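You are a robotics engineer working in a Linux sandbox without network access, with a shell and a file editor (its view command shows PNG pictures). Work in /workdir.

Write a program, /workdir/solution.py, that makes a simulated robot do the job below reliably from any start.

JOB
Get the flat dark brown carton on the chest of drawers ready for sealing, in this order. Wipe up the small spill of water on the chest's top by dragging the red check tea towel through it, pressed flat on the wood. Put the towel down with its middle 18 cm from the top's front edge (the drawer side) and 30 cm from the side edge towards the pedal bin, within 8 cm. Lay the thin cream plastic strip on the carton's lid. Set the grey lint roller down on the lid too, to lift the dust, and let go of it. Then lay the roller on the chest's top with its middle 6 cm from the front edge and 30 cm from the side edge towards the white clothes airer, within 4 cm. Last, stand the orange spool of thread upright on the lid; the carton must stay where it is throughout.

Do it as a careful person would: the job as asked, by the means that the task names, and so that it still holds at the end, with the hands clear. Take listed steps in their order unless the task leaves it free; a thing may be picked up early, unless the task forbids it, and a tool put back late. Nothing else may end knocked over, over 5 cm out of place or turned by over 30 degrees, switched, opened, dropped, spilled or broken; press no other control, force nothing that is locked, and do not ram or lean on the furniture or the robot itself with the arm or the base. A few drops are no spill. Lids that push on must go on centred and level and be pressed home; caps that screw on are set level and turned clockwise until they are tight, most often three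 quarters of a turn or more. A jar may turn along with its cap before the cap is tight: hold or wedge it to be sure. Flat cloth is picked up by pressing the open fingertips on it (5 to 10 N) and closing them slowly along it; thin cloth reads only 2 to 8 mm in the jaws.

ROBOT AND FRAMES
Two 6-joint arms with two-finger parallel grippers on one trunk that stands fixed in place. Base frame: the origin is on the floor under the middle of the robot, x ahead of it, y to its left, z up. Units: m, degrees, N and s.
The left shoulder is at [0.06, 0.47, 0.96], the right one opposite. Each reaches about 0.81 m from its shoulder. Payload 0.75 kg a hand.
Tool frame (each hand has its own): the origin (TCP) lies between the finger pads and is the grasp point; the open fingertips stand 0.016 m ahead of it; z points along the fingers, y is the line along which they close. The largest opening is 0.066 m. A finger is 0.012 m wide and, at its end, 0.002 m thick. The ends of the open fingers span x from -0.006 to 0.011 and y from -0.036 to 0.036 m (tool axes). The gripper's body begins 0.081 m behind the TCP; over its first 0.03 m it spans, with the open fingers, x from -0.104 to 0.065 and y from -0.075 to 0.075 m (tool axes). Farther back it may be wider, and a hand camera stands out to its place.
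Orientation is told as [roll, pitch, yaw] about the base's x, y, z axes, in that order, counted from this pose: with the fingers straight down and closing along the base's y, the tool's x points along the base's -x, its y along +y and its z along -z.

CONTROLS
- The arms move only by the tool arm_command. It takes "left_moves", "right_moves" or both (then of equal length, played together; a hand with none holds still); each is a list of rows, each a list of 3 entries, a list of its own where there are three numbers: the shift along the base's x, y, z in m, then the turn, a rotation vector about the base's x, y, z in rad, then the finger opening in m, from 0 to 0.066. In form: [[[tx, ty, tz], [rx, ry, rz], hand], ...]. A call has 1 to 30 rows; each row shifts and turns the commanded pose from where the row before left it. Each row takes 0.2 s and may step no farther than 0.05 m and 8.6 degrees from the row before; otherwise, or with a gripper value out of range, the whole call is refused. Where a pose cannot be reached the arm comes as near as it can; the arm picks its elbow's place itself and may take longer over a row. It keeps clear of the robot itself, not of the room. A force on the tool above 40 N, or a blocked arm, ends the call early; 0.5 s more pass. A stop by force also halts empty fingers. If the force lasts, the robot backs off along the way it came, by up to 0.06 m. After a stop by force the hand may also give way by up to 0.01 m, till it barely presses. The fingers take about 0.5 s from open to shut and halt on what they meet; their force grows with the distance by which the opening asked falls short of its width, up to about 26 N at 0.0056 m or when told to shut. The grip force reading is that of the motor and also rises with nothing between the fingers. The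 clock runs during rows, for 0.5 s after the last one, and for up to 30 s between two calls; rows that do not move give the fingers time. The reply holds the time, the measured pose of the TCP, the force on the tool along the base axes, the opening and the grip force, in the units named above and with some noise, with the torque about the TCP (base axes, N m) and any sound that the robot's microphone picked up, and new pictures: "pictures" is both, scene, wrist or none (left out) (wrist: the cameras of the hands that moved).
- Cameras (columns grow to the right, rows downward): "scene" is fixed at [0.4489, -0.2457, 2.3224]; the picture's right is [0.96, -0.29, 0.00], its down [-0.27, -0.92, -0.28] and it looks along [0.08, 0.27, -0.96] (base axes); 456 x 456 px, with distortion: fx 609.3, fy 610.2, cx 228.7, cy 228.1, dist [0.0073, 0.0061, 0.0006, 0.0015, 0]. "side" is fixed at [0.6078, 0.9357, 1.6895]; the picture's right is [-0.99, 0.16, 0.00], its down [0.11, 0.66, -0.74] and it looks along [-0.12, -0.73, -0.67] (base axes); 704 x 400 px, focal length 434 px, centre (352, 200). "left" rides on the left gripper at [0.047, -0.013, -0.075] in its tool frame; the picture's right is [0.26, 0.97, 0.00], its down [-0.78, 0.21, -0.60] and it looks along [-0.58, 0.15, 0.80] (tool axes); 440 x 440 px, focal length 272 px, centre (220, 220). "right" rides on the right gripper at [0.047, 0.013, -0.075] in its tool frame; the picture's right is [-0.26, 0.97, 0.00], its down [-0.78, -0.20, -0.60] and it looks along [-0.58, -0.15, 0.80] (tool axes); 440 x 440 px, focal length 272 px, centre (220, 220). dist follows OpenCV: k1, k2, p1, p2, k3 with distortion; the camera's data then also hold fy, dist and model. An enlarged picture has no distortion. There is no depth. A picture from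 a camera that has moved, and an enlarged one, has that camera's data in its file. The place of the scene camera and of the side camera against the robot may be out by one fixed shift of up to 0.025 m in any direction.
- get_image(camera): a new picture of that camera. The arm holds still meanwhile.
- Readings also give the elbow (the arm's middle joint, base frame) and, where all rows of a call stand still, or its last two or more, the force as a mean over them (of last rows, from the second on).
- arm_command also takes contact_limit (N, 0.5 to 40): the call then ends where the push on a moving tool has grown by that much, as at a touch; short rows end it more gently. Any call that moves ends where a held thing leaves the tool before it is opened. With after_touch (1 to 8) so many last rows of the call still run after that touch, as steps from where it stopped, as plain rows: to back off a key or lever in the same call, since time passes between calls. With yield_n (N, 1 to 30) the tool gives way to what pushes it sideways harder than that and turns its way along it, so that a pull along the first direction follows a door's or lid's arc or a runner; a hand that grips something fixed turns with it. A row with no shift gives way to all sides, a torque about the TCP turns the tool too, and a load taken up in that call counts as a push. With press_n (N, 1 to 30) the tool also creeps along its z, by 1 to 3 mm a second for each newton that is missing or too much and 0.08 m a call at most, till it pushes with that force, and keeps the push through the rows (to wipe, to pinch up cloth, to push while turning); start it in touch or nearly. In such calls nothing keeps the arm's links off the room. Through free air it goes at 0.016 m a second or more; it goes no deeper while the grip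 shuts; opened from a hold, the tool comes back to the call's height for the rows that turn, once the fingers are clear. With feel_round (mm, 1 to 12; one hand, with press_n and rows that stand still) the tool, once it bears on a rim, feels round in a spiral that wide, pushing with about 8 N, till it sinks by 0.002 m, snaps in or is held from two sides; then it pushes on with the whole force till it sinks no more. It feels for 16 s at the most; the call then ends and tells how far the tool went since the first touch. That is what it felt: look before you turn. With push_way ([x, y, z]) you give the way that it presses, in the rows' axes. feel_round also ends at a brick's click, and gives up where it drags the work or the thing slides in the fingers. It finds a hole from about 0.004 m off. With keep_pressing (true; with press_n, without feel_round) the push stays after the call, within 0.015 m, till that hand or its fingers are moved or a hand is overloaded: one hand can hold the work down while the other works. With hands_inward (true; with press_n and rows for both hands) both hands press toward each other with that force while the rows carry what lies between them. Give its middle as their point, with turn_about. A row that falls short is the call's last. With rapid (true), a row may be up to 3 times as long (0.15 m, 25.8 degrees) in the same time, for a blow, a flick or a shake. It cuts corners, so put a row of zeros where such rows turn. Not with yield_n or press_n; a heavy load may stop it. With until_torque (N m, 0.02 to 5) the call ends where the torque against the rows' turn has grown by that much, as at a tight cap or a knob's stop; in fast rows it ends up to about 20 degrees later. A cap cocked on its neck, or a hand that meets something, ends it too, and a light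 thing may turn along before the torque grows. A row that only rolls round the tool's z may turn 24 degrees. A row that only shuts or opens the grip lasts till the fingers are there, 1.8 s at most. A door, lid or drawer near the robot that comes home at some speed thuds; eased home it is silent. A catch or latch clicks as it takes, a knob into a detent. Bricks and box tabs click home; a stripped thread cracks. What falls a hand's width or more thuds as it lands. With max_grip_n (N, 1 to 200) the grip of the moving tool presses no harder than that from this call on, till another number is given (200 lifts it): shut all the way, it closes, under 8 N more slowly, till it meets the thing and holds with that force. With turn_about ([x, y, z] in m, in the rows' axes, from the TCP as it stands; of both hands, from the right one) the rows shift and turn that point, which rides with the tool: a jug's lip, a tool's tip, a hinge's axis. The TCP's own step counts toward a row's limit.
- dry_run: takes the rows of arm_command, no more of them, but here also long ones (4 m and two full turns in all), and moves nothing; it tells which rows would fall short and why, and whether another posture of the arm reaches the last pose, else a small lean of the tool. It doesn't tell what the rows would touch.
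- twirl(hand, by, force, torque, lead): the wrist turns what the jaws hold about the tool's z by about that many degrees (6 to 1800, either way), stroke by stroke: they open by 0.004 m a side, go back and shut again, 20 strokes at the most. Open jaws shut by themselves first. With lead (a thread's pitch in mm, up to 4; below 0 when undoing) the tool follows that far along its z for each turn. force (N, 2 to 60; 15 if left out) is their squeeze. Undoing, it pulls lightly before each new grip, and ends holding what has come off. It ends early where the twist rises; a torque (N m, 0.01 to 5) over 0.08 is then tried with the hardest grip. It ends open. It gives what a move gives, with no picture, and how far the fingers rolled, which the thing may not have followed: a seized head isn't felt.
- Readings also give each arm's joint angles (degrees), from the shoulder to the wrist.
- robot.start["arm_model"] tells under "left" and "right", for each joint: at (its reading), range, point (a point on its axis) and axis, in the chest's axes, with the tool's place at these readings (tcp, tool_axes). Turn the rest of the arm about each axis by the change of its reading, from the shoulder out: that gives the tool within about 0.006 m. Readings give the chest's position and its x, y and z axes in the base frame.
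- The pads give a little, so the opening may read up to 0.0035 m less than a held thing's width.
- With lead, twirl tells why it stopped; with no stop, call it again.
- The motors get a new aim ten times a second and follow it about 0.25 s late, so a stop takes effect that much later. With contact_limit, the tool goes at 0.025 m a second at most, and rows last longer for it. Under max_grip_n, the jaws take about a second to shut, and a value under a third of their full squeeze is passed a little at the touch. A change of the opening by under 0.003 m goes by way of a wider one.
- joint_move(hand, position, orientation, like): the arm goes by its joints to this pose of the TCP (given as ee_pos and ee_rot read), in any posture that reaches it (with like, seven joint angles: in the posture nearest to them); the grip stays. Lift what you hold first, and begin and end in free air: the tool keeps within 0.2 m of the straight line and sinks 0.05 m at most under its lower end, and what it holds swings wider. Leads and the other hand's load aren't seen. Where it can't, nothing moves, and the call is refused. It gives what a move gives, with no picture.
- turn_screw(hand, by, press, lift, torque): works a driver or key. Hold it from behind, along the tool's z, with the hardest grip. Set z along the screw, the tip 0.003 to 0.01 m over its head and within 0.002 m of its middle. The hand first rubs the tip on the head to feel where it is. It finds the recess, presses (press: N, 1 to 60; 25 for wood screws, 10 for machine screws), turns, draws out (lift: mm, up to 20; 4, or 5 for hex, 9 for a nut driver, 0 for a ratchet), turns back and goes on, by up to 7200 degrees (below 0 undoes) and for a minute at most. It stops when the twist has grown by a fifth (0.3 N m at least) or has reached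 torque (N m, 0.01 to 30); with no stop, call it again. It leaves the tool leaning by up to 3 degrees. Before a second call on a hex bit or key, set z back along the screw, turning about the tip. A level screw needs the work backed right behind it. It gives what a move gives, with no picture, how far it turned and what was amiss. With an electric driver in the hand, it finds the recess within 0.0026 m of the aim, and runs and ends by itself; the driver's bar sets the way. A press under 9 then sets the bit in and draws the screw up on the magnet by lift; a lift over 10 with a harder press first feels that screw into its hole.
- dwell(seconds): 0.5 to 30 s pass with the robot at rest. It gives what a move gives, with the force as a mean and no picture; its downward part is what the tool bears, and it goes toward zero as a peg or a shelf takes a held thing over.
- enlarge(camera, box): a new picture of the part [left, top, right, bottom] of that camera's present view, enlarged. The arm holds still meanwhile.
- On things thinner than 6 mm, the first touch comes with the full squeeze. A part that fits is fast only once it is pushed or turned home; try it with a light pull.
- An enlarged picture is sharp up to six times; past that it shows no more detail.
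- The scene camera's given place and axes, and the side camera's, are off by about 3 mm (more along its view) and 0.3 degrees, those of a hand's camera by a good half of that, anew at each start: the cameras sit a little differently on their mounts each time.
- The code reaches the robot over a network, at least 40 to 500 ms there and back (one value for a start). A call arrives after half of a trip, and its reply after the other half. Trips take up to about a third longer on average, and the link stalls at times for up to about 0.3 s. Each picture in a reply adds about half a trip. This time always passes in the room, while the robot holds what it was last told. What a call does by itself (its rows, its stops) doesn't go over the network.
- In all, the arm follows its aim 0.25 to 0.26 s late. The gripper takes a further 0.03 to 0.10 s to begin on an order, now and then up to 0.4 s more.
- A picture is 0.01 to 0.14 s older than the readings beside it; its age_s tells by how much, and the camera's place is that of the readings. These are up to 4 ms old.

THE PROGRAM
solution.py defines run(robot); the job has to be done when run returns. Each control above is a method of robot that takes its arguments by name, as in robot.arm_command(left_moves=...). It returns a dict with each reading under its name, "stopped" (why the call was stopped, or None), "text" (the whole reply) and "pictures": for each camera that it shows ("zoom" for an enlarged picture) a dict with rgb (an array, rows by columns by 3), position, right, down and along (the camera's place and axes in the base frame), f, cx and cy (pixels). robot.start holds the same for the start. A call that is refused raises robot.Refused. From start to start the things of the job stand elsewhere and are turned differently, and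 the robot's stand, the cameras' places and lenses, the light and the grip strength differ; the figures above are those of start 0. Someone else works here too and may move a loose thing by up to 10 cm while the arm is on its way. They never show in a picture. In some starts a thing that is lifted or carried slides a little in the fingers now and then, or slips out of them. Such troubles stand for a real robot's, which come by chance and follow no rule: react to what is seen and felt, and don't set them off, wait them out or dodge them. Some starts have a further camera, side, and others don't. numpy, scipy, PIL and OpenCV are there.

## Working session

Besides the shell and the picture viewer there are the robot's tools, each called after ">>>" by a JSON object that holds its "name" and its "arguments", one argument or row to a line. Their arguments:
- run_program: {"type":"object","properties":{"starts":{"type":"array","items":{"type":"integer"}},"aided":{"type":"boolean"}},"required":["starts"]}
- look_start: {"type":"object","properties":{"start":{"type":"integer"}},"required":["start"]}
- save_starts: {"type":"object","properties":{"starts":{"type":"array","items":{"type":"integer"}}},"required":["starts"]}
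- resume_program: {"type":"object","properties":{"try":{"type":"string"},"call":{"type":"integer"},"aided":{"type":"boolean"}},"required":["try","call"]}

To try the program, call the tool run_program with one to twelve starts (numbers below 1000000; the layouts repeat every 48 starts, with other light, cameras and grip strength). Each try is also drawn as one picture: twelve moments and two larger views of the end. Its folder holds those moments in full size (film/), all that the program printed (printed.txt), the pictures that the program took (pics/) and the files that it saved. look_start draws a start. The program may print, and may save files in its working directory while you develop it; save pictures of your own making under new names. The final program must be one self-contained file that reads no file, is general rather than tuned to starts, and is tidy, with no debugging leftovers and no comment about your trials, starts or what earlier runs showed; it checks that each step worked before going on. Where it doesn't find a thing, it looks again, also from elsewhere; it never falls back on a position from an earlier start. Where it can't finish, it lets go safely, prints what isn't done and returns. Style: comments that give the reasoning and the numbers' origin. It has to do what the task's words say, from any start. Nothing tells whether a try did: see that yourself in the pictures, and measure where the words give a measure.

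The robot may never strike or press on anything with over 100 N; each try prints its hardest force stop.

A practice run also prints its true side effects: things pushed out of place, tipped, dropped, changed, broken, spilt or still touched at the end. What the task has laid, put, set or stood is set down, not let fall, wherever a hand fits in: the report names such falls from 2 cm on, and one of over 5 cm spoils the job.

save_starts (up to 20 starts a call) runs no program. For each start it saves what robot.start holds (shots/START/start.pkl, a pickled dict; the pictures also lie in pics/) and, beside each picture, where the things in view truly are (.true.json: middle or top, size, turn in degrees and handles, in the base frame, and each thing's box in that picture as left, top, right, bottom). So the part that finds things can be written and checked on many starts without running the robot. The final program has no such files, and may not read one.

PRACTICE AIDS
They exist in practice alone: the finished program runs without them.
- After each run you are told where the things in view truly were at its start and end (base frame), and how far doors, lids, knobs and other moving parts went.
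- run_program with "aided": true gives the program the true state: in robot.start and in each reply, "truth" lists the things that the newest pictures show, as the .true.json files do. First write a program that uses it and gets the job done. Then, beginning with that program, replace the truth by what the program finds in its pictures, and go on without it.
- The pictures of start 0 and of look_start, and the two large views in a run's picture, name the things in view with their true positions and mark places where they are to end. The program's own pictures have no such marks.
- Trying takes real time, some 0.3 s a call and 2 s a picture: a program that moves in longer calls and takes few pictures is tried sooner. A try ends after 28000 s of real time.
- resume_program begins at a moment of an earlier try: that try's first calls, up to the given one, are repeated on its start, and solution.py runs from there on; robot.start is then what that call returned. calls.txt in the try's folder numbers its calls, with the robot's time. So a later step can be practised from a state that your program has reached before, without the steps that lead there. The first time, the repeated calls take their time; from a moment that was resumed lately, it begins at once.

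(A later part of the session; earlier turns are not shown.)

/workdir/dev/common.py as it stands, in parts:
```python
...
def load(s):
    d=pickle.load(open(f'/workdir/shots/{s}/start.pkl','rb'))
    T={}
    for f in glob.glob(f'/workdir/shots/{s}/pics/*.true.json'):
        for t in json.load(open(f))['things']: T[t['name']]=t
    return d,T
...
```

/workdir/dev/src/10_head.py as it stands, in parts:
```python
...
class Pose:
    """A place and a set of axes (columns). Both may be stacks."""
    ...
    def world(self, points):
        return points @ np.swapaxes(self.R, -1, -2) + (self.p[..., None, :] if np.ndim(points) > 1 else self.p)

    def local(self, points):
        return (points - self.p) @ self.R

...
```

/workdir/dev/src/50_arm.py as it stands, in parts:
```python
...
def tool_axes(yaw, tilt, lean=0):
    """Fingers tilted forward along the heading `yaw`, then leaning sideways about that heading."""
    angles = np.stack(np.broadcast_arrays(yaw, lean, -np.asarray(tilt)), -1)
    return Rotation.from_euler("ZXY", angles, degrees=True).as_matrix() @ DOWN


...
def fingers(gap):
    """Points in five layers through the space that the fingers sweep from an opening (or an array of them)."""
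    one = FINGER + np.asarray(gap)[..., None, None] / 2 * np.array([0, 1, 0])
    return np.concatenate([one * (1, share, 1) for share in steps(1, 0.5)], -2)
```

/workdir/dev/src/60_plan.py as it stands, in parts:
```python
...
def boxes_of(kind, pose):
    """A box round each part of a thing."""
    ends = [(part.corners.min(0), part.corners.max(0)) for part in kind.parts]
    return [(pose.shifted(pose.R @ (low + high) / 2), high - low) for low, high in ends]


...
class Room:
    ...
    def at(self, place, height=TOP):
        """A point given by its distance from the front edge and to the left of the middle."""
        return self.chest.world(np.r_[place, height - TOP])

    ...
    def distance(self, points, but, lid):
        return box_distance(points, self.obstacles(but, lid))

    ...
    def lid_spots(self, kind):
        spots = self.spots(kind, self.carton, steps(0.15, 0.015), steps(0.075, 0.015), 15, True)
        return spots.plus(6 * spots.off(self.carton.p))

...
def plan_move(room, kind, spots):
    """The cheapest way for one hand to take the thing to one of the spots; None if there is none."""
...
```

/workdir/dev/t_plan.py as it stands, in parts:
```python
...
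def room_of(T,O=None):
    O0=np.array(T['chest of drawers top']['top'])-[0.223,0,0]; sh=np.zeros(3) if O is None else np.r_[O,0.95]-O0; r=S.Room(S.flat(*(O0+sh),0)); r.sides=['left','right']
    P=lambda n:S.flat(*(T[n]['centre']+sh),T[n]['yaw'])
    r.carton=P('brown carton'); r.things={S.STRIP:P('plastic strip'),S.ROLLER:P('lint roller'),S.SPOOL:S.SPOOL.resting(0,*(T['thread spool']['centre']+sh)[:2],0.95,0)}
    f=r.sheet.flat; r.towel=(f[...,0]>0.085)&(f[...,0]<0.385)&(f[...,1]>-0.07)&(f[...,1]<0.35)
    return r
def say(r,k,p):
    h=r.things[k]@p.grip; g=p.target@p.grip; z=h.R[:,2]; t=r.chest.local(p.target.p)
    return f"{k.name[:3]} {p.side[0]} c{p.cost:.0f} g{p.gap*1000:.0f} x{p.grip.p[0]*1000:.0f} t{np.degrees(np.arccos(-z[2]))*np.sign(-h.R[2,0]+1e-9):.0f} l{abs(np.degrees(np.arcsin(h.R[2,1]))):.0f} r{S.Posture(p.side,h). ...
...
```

>>> {"name": "run_program", "arguments": {
  "starts": [11,17,21,31,3,4,5,15,16,18,19,20],
  "aided": true
}}

```text
start 11: the program ran to its end; ended at 380 s after 206 calls; force stops 0; side effects: none; picture: runs/015_start11/film.png
truly, at the start (base frame, m): red check tea towel middle [0.682, 0.152, 0.951]; chest of drawers top top [0.623, 0.05, 0.95], turned -90.0 degrees; plastic strip middle [0.42, -0.09, 0.956], turned -79.0 degrees; brown carton middle [0.649, -0.223, 0.987], turned 176.0 degrees; lint roller middle [0.447, 0.23, 0.976], turned -94.0 degrees; thread spool middle [0.426, -0.331, 0.971], turned 37.0 degrees
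truly, at the end (base frame, m): red check tea towel middle [0.64, 0.153, 0.951]; chest of drawers top top [0.623, 0.05, 0.95], turned -90.0 degrees; plastic strip middle [0.567, -0.169, 1.031], turned -169.0 degrees; brown carton middle [0.649, -0.223, 0.987], turned 176.0 degrees; lint roller middle [0.457, -0.045, 0.976], turned -11.0 degrees; thread spool middle [0.528, -0.241, 1.046], turned 34.0 degrees
truly, parts that move: top chest drawer slides from 0 (shut) to 343 (open) mm: 0 at the start, 0 to 0 on the way, 0 at the end; second chest drawer slides from 0 (shut) to 343 (open) mm: 0 at the start, 0 to 0 on the way, 0 at the end
Looking again: the roller is not where it was.
All done.

start 17: the program ran to its end; ended at 330 s after 194 calls; force stops 1, the hardest at 40 N; side effects: none; picture: runs/015_start17/film.png
truly, at the start (base frame, m): red check tea towel middle [0.682, 0.252, 0.951]; chest of drawers top top [0.623, 0.15, 0.95], turned -90.0 degrees; plastic strip middle [0.439, -0.06, 0.956], turned -93.0 degrees; brown carton middle [0.65, -0.11, 0.987], turned 180.0 degrees; lint roller middle [0.45, 0.382, 0.976], turned 112.0 degrees; thread spool middle [0.439, -0.195, 0.971], turned -79.0 degrees
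truly, at the end (base frame, m): red check tea towel middle [0.629, 0.264, 0.952]; chest of drawers top top [0.623, 0.15, 0.95], turned -90.0 degrees; plastic strip middle [0.63, -0.134, 1.031], turned -135.0 degrees; brown carton middle [0.65, -0.11, 0.987], turned 180.0 degrees; lint roller middle [0.439, 0.042, 0.976], turned 80.0 degrees; thread spool middle [0.511, -0.159, 1.046], turned -49.0 degrees
truly, parts that move: top chest drawer slides from 0 (shut) to 343 (open) mm: 0 at the start, 0 to 0 on the way, 0 at the end; second chest drawer slides from 0 (shut) to 343 (open) mm: 0 at the start, 0 to 0 on the way, 0 at the end
All done.

start 21: the program ran to its end; ended at 330 s after 181 calls; force stops 0; side effects: none; picture: runs/015_start21/film.png
truly, at the start (base frame, m): red check tea towel middle [0.682, 0.252, 0.951]; chest of drawers top top [0.623, 0.15, 0.95], turned -90.0 degrees; plastic strip middle [0.425, -0.09, 0.956], turned 90.0 degrees; brown carton middle [0.65, -0.11, 0.987], turned 180.0 degrees; lint roller middle [0.464, 0.47, 0.976], turned 99.0 degrees; thread spool middle [0.413, -0.212, 0.971], turned 148.0 degrees
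truly, at the end (base frame, m): red check tea towel middle [0.601, 0.245, 0.953]; chest of drawers top top [0.623, 0.15, 0.95], turned -90.0 degrees; plastic strip middle [0.651, -0.144, 1.031], turned 30.0 degrees; brown carton middle [0.649, -0.109, 0.987], turned 180.0 degrees; lint roller middle [0.45, 0.05, 0.976], turned 81.0 degrees; thread spool middle [0.532, -0.143, 1.046], turned 116.0 degrees
truly, parts that move: top chest drawer slides from 0 (shut) to 343 (open) mm: 0 at the start, 0 to 0 on the way, 0 at the end; second chest drawer slides from 0 (shut) to 343 (open) mm: 0 at the start, 0 to 0 on the way, 0 at the end
All done.

start 31: the program ran to its end; ended at 316 s after 195 calls; force stops 0; side effects: none; picture: runs/015_start31/film.png
truly, at the start (base frame, m): red check tea towel middle [0.682, 0.252, 0.951]; chest of drawers top top [0.623, 0.15, 0.95], turned -90.0 degrees; plastic strip middle [0.431, -0.108, 0.956], turned 77.0 degrees; brown carton middle [0.65, -0.11, 0.987], turned 180.0 degrees; lint roller middle [0.432, 0.353, 0.976], turned -81.0 degrees; thread spool middle [0.44, -0.22, 0.971], turned 90.0 degrees
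truly, at the end (base frame, m): red check tea towel middle [0.615, 0.249, 0.954]; chest of drawers top top [0.623, 0.15, 0.95], turned -90.0 degrees; plastic strip middle [0.573, -0.065, 1.031], turned -1.0 degrees; brown carton middle [0.651, -0.107, 0.987], turned 179.0 degrees; lint roller middle [0.44, 0.056, 0.976], turned -1.0 degrees; thread spool middle [0.526, -0.134, 1.046], turned 91.0 degrees
truly, parts that move: top chest drawer slides from 0 (shut) to 343 (open) mm: 0 at the start, 0 to 0 on the way, 0 at the end; second chest drawer slides from 0 (shut) to 343 (open) mm: 0 at the start, 0 to 0 on the way, 0 at the end
All done.

start 3: the program ran to its end; ended at 284 s after 159 calls; force stops 0; side effects: none; picture: runs/015_start3/film.png
truly, at the start (base frame, m): red check tea towel middle [0.582, -0.148, 0.951]; chest of drawers top top [0.523, -0.25, 0.95], turned -90.0 degrees; plastic strip middle [0.325, -0.49, 0.956], turned 90.0 degrees; brown carton middle [0.55, -0.51, 0.987], turned -180.0 degrees; lint roller middle [0.352, 0.024, 0.976], turned -81.0 degrees; thread spool middle [0.327, -0.633, 0.971], turned 23.0 degrees; top chest drawer middle [0.456, -0.25, 0.81], slid to 0.0 (shut 0.0, open 0.343)
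truly, at the end (base frame, m): red check tea towel middle [0.514, -0.149, 0.954]; chest of drawers top top [0.523, -0.25, 0.95], turned -90.0 degrees; plastic strip middle [0.539, -0.549, 1.031], turned 15.0 degrees; brown carton middle [0.55, -0.51, 0.987], turned -180.0 degrees; lint roller middle [0.351, -0.351, 0.976], turned 80.0 degrees; thread spool middle [0.521, -0.475, 1.046], turned 22.0 degrees
truly, parts that move: top chest drawer slides from 0 (shut) to 343 (open) mm: 0 at the start, 0 to 0 on the way, 0 at the end; second chest drawer slides from 0 (shut) to 343 (open) mm: 0 at the start, 0 to 0 on the way, 0 at the end
All done.

start 4: the program ran to its end; ended at 254 s after 162 calls; force stops 0; side effects: none; picture: runs/015_start4/film.png
truly, at the start (base frame, m): red check tea towel middle [0.582, 0.252, 0.951]; chest of drawers top top [0.523, 0.15, 0.95], turned -90.0 degrees; plastic strip middle [0.318, -0.063, 0.956], turned -99.0 degrees; brown carton middle [0.55, -0.11, 0.987], turned 180.0 degrees; lint roller middle [0.342, 0.403, 0.976], turned -84.0 degrees; thread spool middle [0.316, -0.214, 0.971], turned 131.0 degrees; top chest drawer middle [0.456, 0.15, 0.81], slid to 0.0 (shut 0.0, open 0.343)
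truly, at the end (base frame, m): red check tea towel middle [0.507, 0.248, 0.954]; chest of drawers top top [0.523, 0.15, 0.95], turned -90.0 degrees; plastic strip middle [0.471, -0.154, 1.031], turned -165.0 degrees; brown carton middle [0.55, -0.11, 0.987], turned 180.0 degrees; lint roller middle [0.351, 0.045, 0.976], turned -10.0 degrees; thread spool middle [0.431, -0.095, 1.046], turned 131.0 degrees
truly, parts that move: top chest drawer slides from 0 (shut) to 343 (open) mm: 0 at the start, 0 to 0 on the way, 0 at the end; second chest drawer slides from 0 (shut) to 343 (open) mm: 0 at the start, 0 to 0 on the way, 0 at the end
All done.

start 5: the program ran to its end; ended at 286 s after 180 calls; force stops 0; side effects: none; picture: runs/015_start5/film.png
truly, at the start (base frame, m): red check tea towel middle [0.582, 0.352, 0.951]; chest of drawers top top [0.523, 0.25, 0.95], turned -90.0 degrees; plastic strip middle [0.321, 0.074, 0.956], turned 97.0 degrees; brown carton middle [0.55, -0.01, 0.987], turned 180.0 degrees; lint roller middle [0.343, 0.569, 0.976], turned 97.0 degrees; thread spool middle [0.33, -0.128, 0.971], turned 80.0 degrees; top chest drawer middle [0.456, 0.25, 0.81], slid to 0.0 (shut 0.0, open 0.343)
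truly, at the end (base frame, m): red check tea towel middle [0.498, 0.34, 0.956]; chest of drawers top top [0.523, 0.25, 0.95], turned -90.0 degrees; plastic strip middle [0.574, 0.001, 1.031], turned 135.0 degrees; brown carton middle [0.55, -0.01, 0.987], turned -180.0 degrees; lint roller middle [0.348, 0.151, 0.976], turned -9.0 degrees; thread spool middle [0.413, -0.043, 1.046], turned 94.0 degrees
truly, parts that move: top chest drawer slides from 0 (shut) to 343 (open) mm: 0 at the start, 0 to 0 on the way, 0 at the end; second chest drawer slides from 0 (shut) to 343 (open) mm: 0 at the start, 0 to 0 on the way, 0 at the end
solution.py:1669: RuntimeWarning: invalid value encountered in arccos
  elif tag=='drag': j,side,st=a; say('drag',side,*[f"{mm(j.room.chest.local(s.p)[:2])}y{heading(s.R[:,1])-90:.0f}t{np.degrees(np.arccos(-s.R[2,2])):.0f}r{Posture(side,s).reach:.2f}" for s in st])
All done.

start 15: the program ran to its end; ended at 323 s after 185 calls; force stops 0; side effects: none; picture: runs/015_start15/film.png
truly, at the start (base frame, m): red check tea towel middle [0.632, 0.302, 0.951]; chest of drawers top top [0.573, 0.2, 0.95], turned -90.0 degrees; plastic strip middle [0.373, 0.01, 0.956], turned 72.0 degrees; brown carton middle [0.6, -0.06, 0.987], turned 180.0 degrees; lint roller middle [0.387, 0.498, 0.976], turned 89.0 degrees; thread spool middle [0.366, -0.151, 0.971], turned -127.0 degrees; top chest drawer middle [0.506, 0.2, 0.81], slid to 0.0 (shut 0.0, open 0.343)
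truly, at the end (base frame, m): red check tea towel middle [0.553, 0.288, 0.956]; chest of drawers top top [0.573, 0.2, 0.95], turned -90.0 degrees; plastic strip middle [0.601, -0.092, 1.031], turned 30.0 degrees; brown carton middle [0.6, -0.06, 0.987], turned -180.0 degrees; lint roller middle [0.399, 0.094, 0.976], turned 70.0 degrees; thread spool middle [0.472, -0.107, 1.046], turned -128.0 degrees
truly, parts that move: top chest drawer slides from 0 (shut) to 343 (open) mm: 0 at the start, 0 to 0 on the way, 0 at the end; second chest drawer slides from 0 (shut) to 343 (open) mm: 0 at the start, 0 to 0 on the way, 0 at the end
All done.

start 16: the program ran to its end; ended at 369 s after 211 calls; force stops 0; side effects: none; picture: runs/015_start16/film.png
truly, at the start (base frame, m): red check tea towel middle [0.682, 0.152, 0.951]; chest of drawers top top [0.623, 0.05, 0.95], turned -90.0 degrees; plastic strip middle [0.425, -0.19, 0.956], turned 90.0 degrees; brown carton middle [0.65, -0.21, 0.987], turned -180.0 degrees; lint roller middle [0.453, 0.278, 0.976], turned 93.0 degrees; thread spool middle [0.42, -0.306, 0.971], turned -71.0 degrees; top chest drawer middle [0.556, 0.05, 0.81], slid to 0.0 (shut 0.0, open 0.343)
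truly, at the end (base frame, m): red check tea towel middle [0.61, 0.146, 0.955]; chest of drawers top top [0.623, 0.05, 0.95], turned -90.0 degrees; plastic strip middle [0.656, -0.221, 1.031], turned 46.0 degrees; brown carton middle [0.65, -0.21, 0.987], turned -180.0 degrees; lint roller middle [0.449, -0.054, 0.976], turned 80.0 degrees; thread spool middle [0.532, -0.238, 1.046], turned -70.0 degrees
truly, parts that move: top chest drawer slides from 0 (shut) to 343 (open) mm: 0 at the start, 0 to 0 on the way, 0 at the end; second chest drawer slides from 0 (shut) to 343 (open) mm: 0 at the start, 0 to 0 on the way, 0 at the end
All done.

start 18: the program ran to its end; ended at 376 s after 209 calls; force stops 0; side effects: none; picture: runs/015_start18/film.png
truly, at the start (base frame, m): red check tea towel middle [0.632, 0.202, 0.951]; chest of drawers top top [0.573, 0.1, 0.95], turned -90.0 degrees; plastic strip middle [0.375, -0.14, 0.956], turned 90.0 degrees; brown carton middle [0.601, -0.202, 0.987], turned 7.0 degrees; lint roller middle [0.386, 0.413, 0.976], turned 80.0 degrees; thread spool middle [0.373, -0.256, 0.971], turned -90.0 degrees; top chest drawer middle [0.506, 0.1, 0.81], slid to 0.0 (shut 0.0, open 0.343)
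truly, at the end (base frame, m): red check tea towel middle [0.557, 0.194, 0.954]; chest of drawers top top [0.573, 0.1, 0.95], turned -90.0 degrees; plastic strip middle [0.52, -0.164, 1.031], turned 21.0 degrees; brown carton middle [0.601, -0.202, 0.987], turned 7.0 degrees; lint roller middle [0.417, 0.005, 0.976], turned -110.0 degrees; thread spool middle [0.503, -0.236, 1.046], turned -83.0 degrees
truly, parts that move: top chest drawer slides from 0 (shut) to 343 (open) mm: 0 at the start, 0 to 0 on the way, 0 at the end; second chest drawer slides from 0 (shut) to 343 (open) mm: 0 at the start, 0 to 0 on the way, 0 at the end
All done.

start 19: the program ran to its end; ended at 298 s after 189 calls; force stops 0; side effects: none; picture: runs/015_start19/film.png
truly, at the start (base frame, m): red check tea towel middle [0.632, 0.302, 0.951]; chest of drawers top top [0.573, 0.2, 0.95], turned -90.0 degrees; plastic strip middle [0.375, -0.04, 0.956], turned 90.0 degrees; brown carton middle [0.591, -0.041, 0.987], turned -177.0 degrees; lint roller middle [0.388, 0.442, 0.976], turned -90.0 degrees; thread spool middle [0.365, -0.175, 0.971], turned -95.0 degrees; top chest drawer middle [0.506, 0.2, 0.81], slid to 0.0 (shut 0.0, open 0.343)
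truly, at the end (base frame, m): red check tea towel middle [0.545, 0.299, 0.956]; chest of drawers top top [0.573, 0.2, 0.95], turned -90.0 degrees; plastic strip middle [0.508, -0.089, 1.031], turned 18.0 degrees; brown carton middle [0.591, -0.04, 0.987], turned -177.0 degrees; lint roller middle [0.408, 0.106, 0.976], turned 0.0 degrees; thread spool middle [0.466, -0.023, 1.046], turned -62.0 degrees
truly, parts that move: top chest drawer slides from 0 (shut) to 343 (open) mm: 0 at the start, 0 to 0 on the way, 0 at the end; second chest drawer slides from 0 (shut) to 343 (open) mm: 0 at the start, 0 to 0 on the way, 0 at the end
All done.

start 20: the program ran to its end; ended at 122 s after 62 calls; force stops 0; side effects: none; picture: runs/015_start20/film.png
truly, at the start (base frame, m): red check tea towel middle [0.582, 0.352, 0.951]; chest of drawers top top [0.523, 0.25, 0.95], turned -90.0 degrees; plastic strip middle [0.325, 0.01, 0.956], turned 90.0 degrees; brown carton middle [0.55, -0.01, 0.987], turned 180.0 degrees; lint roller middle [0.357, 0.446, 0.976], turned -89.0 degrees; thread spool middle [0.318, -0.117, 0.971], turned -119.0 degrees; top chest drawer middle [0.456, 0.25, 0.81], slid to 0.0 (shut 0.0, open 0.343)
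truly, at the end (base frame, m): red check tea towel middle [0.521, 0.362, 0.955]; chest of drawers top top [0.523, 0.25, 0.95], turned -90.0 degrees; plastic strip middle [0.352, -0.003, 0.956], turned 90.0 degrees; brown carton middle [0.55, -0.01, 0.987], turned 180.0 degrees; lint roller middle [0.357, 0.446, 0.976], turned -90.0 degrees; thread spool middle [0.318, -0.117, 0.971], turned -119.0 degrees
truly, parts that move: top chest drawer slides from 0 (shut) to 343 (open) mm: 0 at the start, 0 to 0 on the way, 0 at the end; second chest drawer slides from 0 (shut) to 343 (open) mm: 0 at the start, 0 to 0 on the way, 0 at the end
Looking again: the strip is not where it was.
Stopped: no hand can take the strip from where it is to its place. Not done: lay the strip on the lid; set the roller on the lid; lay the roller in its place; stand the spool on the lid.
```

```bash
cd /workdir/dev; cat > moves.py <<'E'
import re,glob,sys,numpy as np
for f in sorted(sum((glob.glob(f'/workdir/runs/{p}*/log.txt') for p in sys.argv[1:]),[])):
    last=None; ev=[]; plan=''
    for l in open(f):
        if ' plan ' in l: plan=' '.join(l.split()[3:6])
        if 'HITCH' in l: ev.append(l.split('HITCH')[1].strip())
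        if 'STOP' in l and 'force' in l: print(f[14:26],'STOP',l[:110])
        if ' survey towel' in l:
            cur={k:(np.array(list(map(int,p.split()))),y) for k,p,y in re.findall(r'\| (\w+) \[(.*?)\]y(\S+)',l)}
            if last:
                for k in cur:
                    d=np.linalg.norm(cur[k][0]-last[k][0])
                    if d>6 and (ev or k not in plan) or (ev and k in plan): print(f[14:26],l.split()[0],plan,'|',k,last[k][0],last[k][1],'->',cur[k][0],cur[k][1],round(d),[e[-14:] for e in ev])
            last=cur; ev=[]; plan=''
E
python moves.py 013 014 015
```

```text
013_start0/l 175 spool right c4 | spool [  14 -356   21] -64.0 -> [  43 -330   21] -59.0 39 ['t where it was']
013_start1/l 69 strip right c6 | strip [  25 -263    6] 79.0 -> [  21 -262    6] 76.0 4 ['ot in the hand']
013_start1/l 137 roller right c12 | roller [ 51 -41  25] 15.0 -> [ 51 -41  25] 15.0 0 ['t where it was']
013_start10/ 142 roller left c6 | strip [ 174 -296   81] 164.0 -> [ 173 -304   81] 169.0 8 ['ot in the hand']
013_start10/ 142 roller left c6 | roller [ 114 -211  101] -2.0 -> [ 107 -263  101] -5.0 52 ['ot in the hand']
013_start10/ 200 spool left c6 | strip [ 173 -304   81] 170.0 -> [ 241 -309   81] 170.0 68 []
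013_start13/ 93 strip right c4 | strip [   7 -271    6] -88.0 -> [  25 -240    6] -88.0 36 ['ot in the hand']
014_start11/ 179 roller left RELAY | roller [ 51 -43  26] -1.0 -> [ 52 -62  26] 5.0 19 ['ot in the hand']
014_start12/ 103 roller left c25 | roller [ 70 225  26] 95.0 -> [ 70 225  26] 95.0 0 ['arm is held up']
014_start12/ 234 roller left c2 | roller [  42 -115   26] 61.0 -> [  42 -115   26] 61.0 0 ['t where it was']
014_start12/ 269 roller left c2 | roller [  42 -115   26] 61.0 -> [  42 -115   26] 61.0 0 ['ot in the hand']
014_start12/ 292 roller left RELAY | roller [  42 -115   26] 61.0 -> [  42 -115   26] 61.0 0 ['t where it was']
014_start12/ 327 roller left RELAY | roller [  42 -115   26] 61.0 -> [  42 -115   26] 61.0 0 ['ot in the hand']
014_start14/ 116 roller left c28 | roller [ 72 224  26] 86.0 -> [ 99 240  27] 89.0 31 ['ot in the hand']
014_start21/ 76 strip right c22 | strip [  25 -240    6] 90.0 -> [  25 -240    6] 90.0 0 ['t where it was']
014_start21/ STOP  85 186.3     mv r 2 [18 -306 45] e[-1 9 17] 2.0d F [1, 2, 2] g 0.028 r0.402   IN[-3 -2 77]t0y90 STOP stopped 
014_start21/ 109 strip right c22 | spool [  13 -362   21] 148.0 -> [  17 -371   14] -178.0 12 []
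014_start31/ 61 strip right c21 | strip [  31 -258    6] 77.0 -> [  31 -258    6] 77.0 0 ['t where it was']
014_start31/ 88 strip right c21 | strip [  31 -258    6] 77.0 -> [  29 -256    6] 79.0 3 ['ot in the hand']
014_start31/ 119 strip right c20 | strip [  29 -256    6] 79.0 -> [  34 -257    6] 83.0 5 ['ot in the hand']
014_start8/l 169 roller right c18 | roller [ 43 -45  26] 0.0 -> [ 43 -45  26] 0.0 0 ['t where it was']
015_start11/ 149 roller right c7 | roller [ 129 -284  101] -6.0 -> [ 180 -315  101] -6.0 60 ['t where it was']
015_start17/ STOP 120 232.1     mv r 4 [55 -36 61] e[19 26 -85] 3.3d F [-16, -26, -9] g 0.051 r0.597   IN[-23 -6 -13]t4y75 STOP 
015_start18/ 95 strip right c10 | spool [  23 -356   21] -90.0 -> [  45 -377   21] -90.0 30 []
015_start20/ 62 strip left c10 | strip [  25 -240    6] 90.0 -> [  52 -253    6] 90.0 30 ['t where it was']
015_start21/ 94 strip right c19 | spool [  13 -362   21] 148.0 -> [  23 -363   21] 148.0 10 []
```

```bash
cd /workdir/dev; sed -n '/plan strip/,/survey/p' /workdir/runs/015_start21/log.txt | cut -c1-150 | head -40; sed -n '/plan roller/,/survey/p' /workdir/runs/015_start17/log.txt | cut -c1-150 | head -30
```

```text
 66 120.3 plan strip right  c19 g34 x-70 t35 l4 r0.45/0.56 >[248 -290 81] y30
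 67 137.1     mv r 10 [8 -423 183] e[-3 -5 6] 0.5d F [-3, 1, 2] g 0.0661 r0.481    
 68 138.9     mv r 5 [18 -364 93] e[2 -5 -0] 0.3d F [2, 0, 6] g 0.0661 r0.446    
 69 138.9   hover strip 90 1.00  moved [0 0 0] err[-2 2 0] 0deg tilt0
 70 141.5     mv r 3 [17 -350 81] e[-1 1 -0] 0.2d F [1, -2, 7] g 0.0339 r0.442   IN[-47 -2 125]t0y90 
 71 142.8     mv r 3 [20 -334 57] e[0 -0 0] 0.2d F [2, 0, 7] g 0.0339 r0.439   IN[-48 -1 96]t0y90 
 72 142.8   hover strip 45 1.00  moved [0 0 0] err[-2 2 0] 0deg tilt0
 73 144.9     mv r 3 [21 -319 34] e[0 -1 -0] 0.1d F [4, 0, 6] g 0.0339 r0.436   IN[-49 -1 69]t0y90 
 74 144.9   hover strip 18 1.00  moved [0 0 -1] err[-2 2 -1] -0deg tilt0
 75 146.7     mv r 2 [22 -307 18] e[0 0 -1] 0.5d F [0, 0, 6] g 0.0339 r0.436   IN[-48 -2 49]t0y90 
 75 146.7   at off(tool) [0 -0 1] [25 -240 6]y90.0 t0
 76 148.7     mv r 5 [22 -306 18]  F [2, 1, 6] g 0.0127 r0.435   IN[-47 -2 48]t3y90 
 77 149.7     mv r 1 [21 -306 18]  F [2, 1, 6] g 0.0127 r0.435   IN[-47 -2 48]t3y90 
 77 149.7   closed 0.0127 [25 -240 6]y90.0 t3
 78 151.2     mv r 4 [20 -308 32] e[-2 -0 -22] 2.6d F [-1, 0, -10] g 0.0127 r0.446   IN[-48 -1 47]t1y90 
 79 153.1     mv r 5 [24 -304 136] e[3 4 1] 0.6d F [0, 1, -9] g 0.0127 r0.498   IN[-47 -1 47]t3y90 
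 80 155.5     mv r 8 [166 -337 148] e[-3 -3 14] 2.6d F [-18, -13, -11] g 0.0127 r0.548   IN[-47 -5 50]t5y30 
 81 155.5   over IN[-47 -5 51]t5y30 held [-49 -0 49]
 82 157.4     mv r 3 [186 -322 117] e[-2 1 -2] 0.8d F [-21, -12, -8] g 0.0127 r0.559   IN[-47 -4 50]t3y30 
 83 158.7     mv r 2 [192 -322 109] e[3 1 7] 0.5d F [4, 4, 8] g 0.0127 r0.556   IN[-47 -4 50]t2y30 
 84 159.7     mv r 1 [191 -323 94] e[3 -0 -9] 0.4d F [16, 10, 13] g 0.0127 r0.550   IN[-48 -3 49]t2y30 
 85 160.7     mv r 1 [191 -323 94] e[3 -0 0] 0.2d F [20, 12, 12] g 0.0127 r0.549   IN[-48 -3 49]t3y30 
 85 160.7   down off(tool) [-2 -2 1] [252 -293 81]y30.0 t3
 86 167.0     mv r 4 [190 -325 93]  F [6, 3, 3] g 0.021 r0.548   IN[-49 -3 49]t0y30 
 87 168.8     mv r 4 [186 -325 102] e[-4 1 -5] 0.9d F [-9, -6, -6] g 0.0338 r0.553   IN[-47 -5 58]t0y30 
 88 170.4     mv r 4 [164 -336 144] e[6 3 -12] 1.0d F [4, 0, -7] g 0.0338 r0.552   IN[-45 -2 106]t0y30 
 89 171.7     mv r 2 [139 -346 190] e[2 2 3] 0.1d F [0, -1, -9] g 0.0338 r0.558    
 90 175.3     mv r 14 [-320 -334 221] e[-5 3 21] 2.1d F [2, 13, 10] g 0.0657 r0.499    
 92 175.3   find roller 0.00/0.84 err[-2 4 -1] -0deg tilt0
 93 175.3   find spool 0.00/0.93 err[-2 -1 0] tilt0
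 94 175.3   find strip 0.00/0.99 err[-2 -1 0] 0deg tilt0
 94 175.3 survey towel [212 109] true [201 95 4]y t carton err[-1 0 0] -0deg tilt0 [249 -259 37]y180.0 t0 | strip [252 -294 81]y30.0 t0 | roller [64 3
 79 145.6 plan roller left RELAY c24 g66 x35 t19 l16 r0.37/0.50 >[50 -40 25] y75
 80 171.2     mv l 10 [-18 284 175] e[-2 5 -2] 1.7d F [13, -1, 9] g 0.0649 r0.441    
 81 172.5     mv l 3 [2 277 124] e[-3 2 11] 1.6d F [0, 1, 6] g 0.0649 r0.406   IN[-39 -4 111]t0y112 
 82 172.5   hover roller 90 0.96  moved [-2 -2 1] err[-3 3 0] -0deg tilt0
 83 174.2     mv l 3 [10 272 99] e[2 -1 -0] 0.4d F [0, 0, 6] g 0.0649 r0.397   IN[-37 0 84]t0y112 
 84 175.5     mv l 3 [16 271 70] e[-2 0 -1] 0.3d F [1, 0, 6] g 0.0649 r0.382   IN[-40 3 54]t0y112 
 85 175.5   hover roller 45 0.86  moved [-1 1 1] err[-4 4 1] -0deg tilt0
 86 177.3     mv l 3 [26 269 45] e[1 -1 -1] 0.4d F [1, 1, 7] g 0.0649 r0.376   IN[-39 2 28]t0y112 
 87 177.3   hover roller 18 0.88  moved [0 1 0] err[-4 5 1] -0deg tilt0
 88 179.0     mv l 2 [32 269 28] e[1 -1 -1] 0.1d F [0, 0, 6] g 0.0649 r0.371   IN[-39 1 10]t0y112 
 88 179.0   at off(tool) [-1 0 1] [50 232 26]y112.0 t0
 89 180.6     mv l 5 [31 269 26]  F [1, 0, 6] g 0.0498 r0.369   IN[-40 -0 8]t0y112 
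 90 181.4     mv l 1 [31 269 26]  F [1, -1, 7] g 0.0498 r0.369   IN[-40 -0 8]t0y112 
 90 181.4   closed 0.0498 [48 231 26]y112.0 t0
 91 182.9     mv l 4 [31 269 49] e[0 -1 -15] 2.2d F [2, 0, -11] g 0.0498 r0.389   IN[-40 0 8]t2y111 
 92 183.8     mv l 1 [32 269 67] e[1 -1 -1] 0.3d F [1, -1, -10] g 0.0498 r0.394   IN[-39 1 9]t0y112 
 93 186.8     mv l 12 [58 -2 76] e[-1 4 11] 2.2d F [-13, 11, -8] g 0.0496 r0.508   IN[-39 2 8]t2y76 
 94 186.8   over IN[-40 2 8]t2y75 held [-35 0 6]
 95 188.0     mv l 2 [59 -8 55] e[0 -2 5] 0.3d F [2, -1, 5] g 0.0495 r0.508   IN[-39 1 9]t1y75 
 96 188.9     mv l 1 [58 -7 49] e[-0 -1 -1] 0.3d F [3, -2, 5] g 0.0495 r0.505   IN[-39 2 8]t1y75 
 97 189.9     mv l 2 [58 -8 35] e[-0 -2 1] 0.1d F [1, -1, 5] g 0.0495 r0.500   IN[-39 2 9]t0y75 
 98 190.7     mv l 1 [58 -6 27] e[-0 0 2] 0.2d F [3, -4, 8] g 0.0496 r0.495   IN[-39 2 8]t0y75 
 98 190.7   down off(tool) [0 0 -2] [50 -45 26]y75.0 t0
 99 192.5     mv l 4 [60 -5 26]  F [8, -5, 10] g 0.0577 r0.494   IN[-40 1 7]t0y75 
100 194.5     mv l 4 [58 -4 32] e[-2 2 -8] 1.1d F [-11, 9, -6] g 0.0654 r0.498   IN[-40 2 13]t0y75 
101 196.1     mv l 5 [48 5 83] e[1 -4 -14] 1.7d F [0, 0, -8] g 0.0654 r0.512   IN[-38 1 66]t0y75 
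102 197.7     mv l 4 [32 26 192] e[6 -4 5] 0.6d F [0, 0, -8] g 0.0654 r0.556    
103 200.1     mv l 9 [-295 53 213] e[-0 1 13] 2.6d F [2, -12, 8] g 0.0654 r0.488    
105 200.1   find roller 0.00/0.89 err[1 3 -1] 0deg tilt0
106 200.1   find spool 0.00/0.88 err[-0 -2 0] tilt0
```

```bash
cd /workdir/dev; grep -e " find " -e survey /workdir/runs/015_start21/log.txt | cut -c1-110 | head -14; cat > t_dbg.py <<'E'
from t_plan import *
d,T=load(21); r=room_of(T)
p=S.plan_move(r,S.STRIP,r.lid_spots(S.STRIP)); print(say(r,S.STRIP,p))
for yaw in(90,270):
  h=S.Pose(r.at((0.022,-0.307),0.968),S.tool_axes(yaw,35,0)); print(r.chest.local(h.world(S.fingers(0.034)))[24:36].round(3).tolist()); print(r.distance(h.world(S.fingers(0.034)),S.STRIP,False),r.distance(h.world(S.BODY),S.STRIP,False))
print(S.boxes_of(S.SPOOL,r.things[S.SPOOL]),r.chest.local(r.things[S.SPOOL].p))
E
python t_dbg.py
```

```text
  4   5.9   find roller 0.00/0.91 err[-3 5 -1] -0deg tilt0
  5   5.9   find spool 0.00/0.84 err[-3 -1 0] tilt0
  6   5.9   find strip 0.00/0.96 err[-2 2 0] 0deg tilt0
  6   5.9 survey towel [281 103] true [282 102 1]y t carton err[-2 1 0] -0deg tilt0 [250 -260 37]y180.0 t0 | s
 47  87.9   find roller 0.00/0.90 err[-2 5 -1] -0deg tilt0
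 48  87.9   find spool 0.00/0.84 err[-3 -1 0] tilt0
 49  87.9   find strip 0.00/0.96 err[-2 2 0] 0deg tilt0
 49  87.9 survey towel [244 136] true [239 126 1]y t carton err[-1 1 0] -0deg tilt0 [250 -260 37]y180.0 t0 | s
 64 120.3   find roller 0.00/0.84 err[-2 4 -1] -0deg tilt0
 65 120.3   find spool 0.00/0.85 err[-3 -1 0] tilt0
 66 120.3   find strip 0.00/0.96 err[-2 2 0] 0deg tilt0
 66 120.3 survey towel [212 105] true [201 95 4]y t carton err[-2 1 0] -0deg tilt0 [250 -260 37]y180.0 t0 | st
 92 175.3   find roller 0.00/0.84 err[-2 4 -1] -0deg tilt0
 93 175.3   find spool 0.00/0.93 err[-2 -1 0] tilt0
str r c12 g28 x-46 t23 l12 r46/54
[[0.022, -0.293, 0.008], [0.022, -0.303, 0.001], [0.022, -0.298, 0.02], [0.022, -0.312, 0.01], [0.022, -0.303, 0.031], [0.022, -0.32, 0.018], [0.022, -0.308, 0.042], [0.022, -0.329, 0.027], [0.022, -0.311, 0.06], [0.022, -0.345, 0.037], [0.022, -0.315, 0.078], [0.022, -0.361, 0.046]]
0.0029850584 0.016771724
[[0.022, -0.321, 0.008], [0.022, -0.311, 0.001], [0.022, -0.316, 0.02], [0.022, -0.302, 0.01], [0.022, -0.311, 0.031], [0.022, -0.294, 0.018], [0.022, -0.306, 0.042], [0.022, -0.285, 0.027], [0.022, -0.303, 0.06], [0.022, -0.269, 0.037], [0.022, -0.299, 0.078], [0.022, -0.253, 0.046]]
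0.0039999783 0.0
[(Pose(p=array([ 0.413 , -0.212 ,  0.9715]), R=array([[ 2.22044605e-16,  0.00000000e+00, -1.00000000e+00],
       [ 0.00000000e+00,  1.00000000e+00,  0.00000000e+00],
       [ 1.00000000e+00,  0.00000000e+00,  2.22044605e-16]])), array([0.043, 0.028, 0.028]))] [ 0.013  -0.362   0.0215]
```

```bash
cd /workdir/dev; sed -n '/^1[01][0-9].*plan roller/,/survey/p' /workdir/runs/015_start17/log.txt | cut -c1-130 | sed -n '1p;10,24p'; for r in /workdir/runs/015*; do echo $r $(grep -o "F \[.*\] g" $r/log.txt | tr -d 'F[],g' | awk '{f=sqrt($1*$1+$2*$2+$3*$3); if(f>m)m=f} END{print int(m)}') $(grep -o " r0\.[0-9]* " $r/log.txt | sort | tail -1); done
```

```text
107 200.1 plan roller right  c25 g66 x15 t46 l24 r0.58/0.49 >[131 -306 101] y75
116 226.5     mv r 2 [62 -22 33] e[1 1 0] 0.2d F [-17, -27, -5] g 0.0634 r0.593   IN[-22 -8 -12]t0y75 
116 226.5   at off(tool) [1 1 1] [50 -45 26]y75.0 t0
117 228.9     mv r 5 [62 -22 32]  F [-15, -26, 0] g 0.051 r0.594   IN[-22 -6 -13]t1y75 
118 229.7     mv r 1 [62 -22 32]  F [-15, -25, -1] g 0.051 r0.594   IN[-22 -6 -13]t1y75 
118 229.7   closed 0.051 [52 -45 26]y75.0 t1
119 230.9     mv r 3 [63 -23 66] e[2 -0 -2] 0.4d F [-14, -25, -7] g 0.051 r0.603   IN[-23 -6 -14]t1y75 
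120 232.1     mv r 4 [55 -36 61] e[19 26 -85] 3.3d F [-16, -26, -9] g 0.051 r0.597   IN[-23 -6 -13]t4y75 STOP stopped in row 3 (ri
121 233.7     mv r 4 [41 -53 119] e[5 9 -27] 1.7d F [9, 15, -2] g 0.051 r0.594   IN[-23 -5 -13]t3y75 
122 234.7     mv r 2 [37 -61 147] e[1 1 1] 0.2d F [15, 24, 4] g 0.051 r0.593   IN[-23 -5 -14]t1y75 
123 237.3     mv r 10 [138 -293 155] e[3 -4 10] 1.5d F [17, 11, 2] g 0.051 r0.517   IN[-24 -5 -12]t2y75 
124 237.3   over IN[-25 -5 -11]t2y75 held [-16 -1 -8]
125 238.6     mv r 2 [133 -293 130] e[-2 -4 -0] 0.5d F [19, 10, 4] g 0.051 r0.503   IN[-23 -5 -11]t2y76 
126 239.4     mv r 1 [133 -290 130] e[-2 -1 1] 0.4d F [9, 4, -1] g 0.051 r0.503   IN[-24 -5 -11]t1y76 
127 240.4     mv r 2 [133 -289 123] e[-2 0 9] 0.9d F [11, 6, 4] g 0.051 r0.497   IN[-24 -5 -11]t0y75 
128 241.2     mv r 1 [132 -288 121] e[-3 1 8] 0.9d F [5, 3, 5] g 0.051 r0.496   IN[-24 -5 -11]t1y75 
/workdir/runs/015_start11 32 r0.586
/workdir/runs/015_start15 31 r0.572
/workdir/runs/015_start16 31 r0.579
/workdir/runs/015_start17 32 r0.603
/workdir/runs/015_start18 30 r0.591
/workdir/runs/015_start19 31 r0.578
/workdir/runs/015_start20 22 r0.550
/workdir/runs/015_start21 26 r0.573
/workdir/runs/015_start3 21 r0.554
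/workdir/runs/015_start31 32 r0.592
/workdir/runs/015_start4 35 r0.587
/workdir/runs/015_start5 25 r0.549
```

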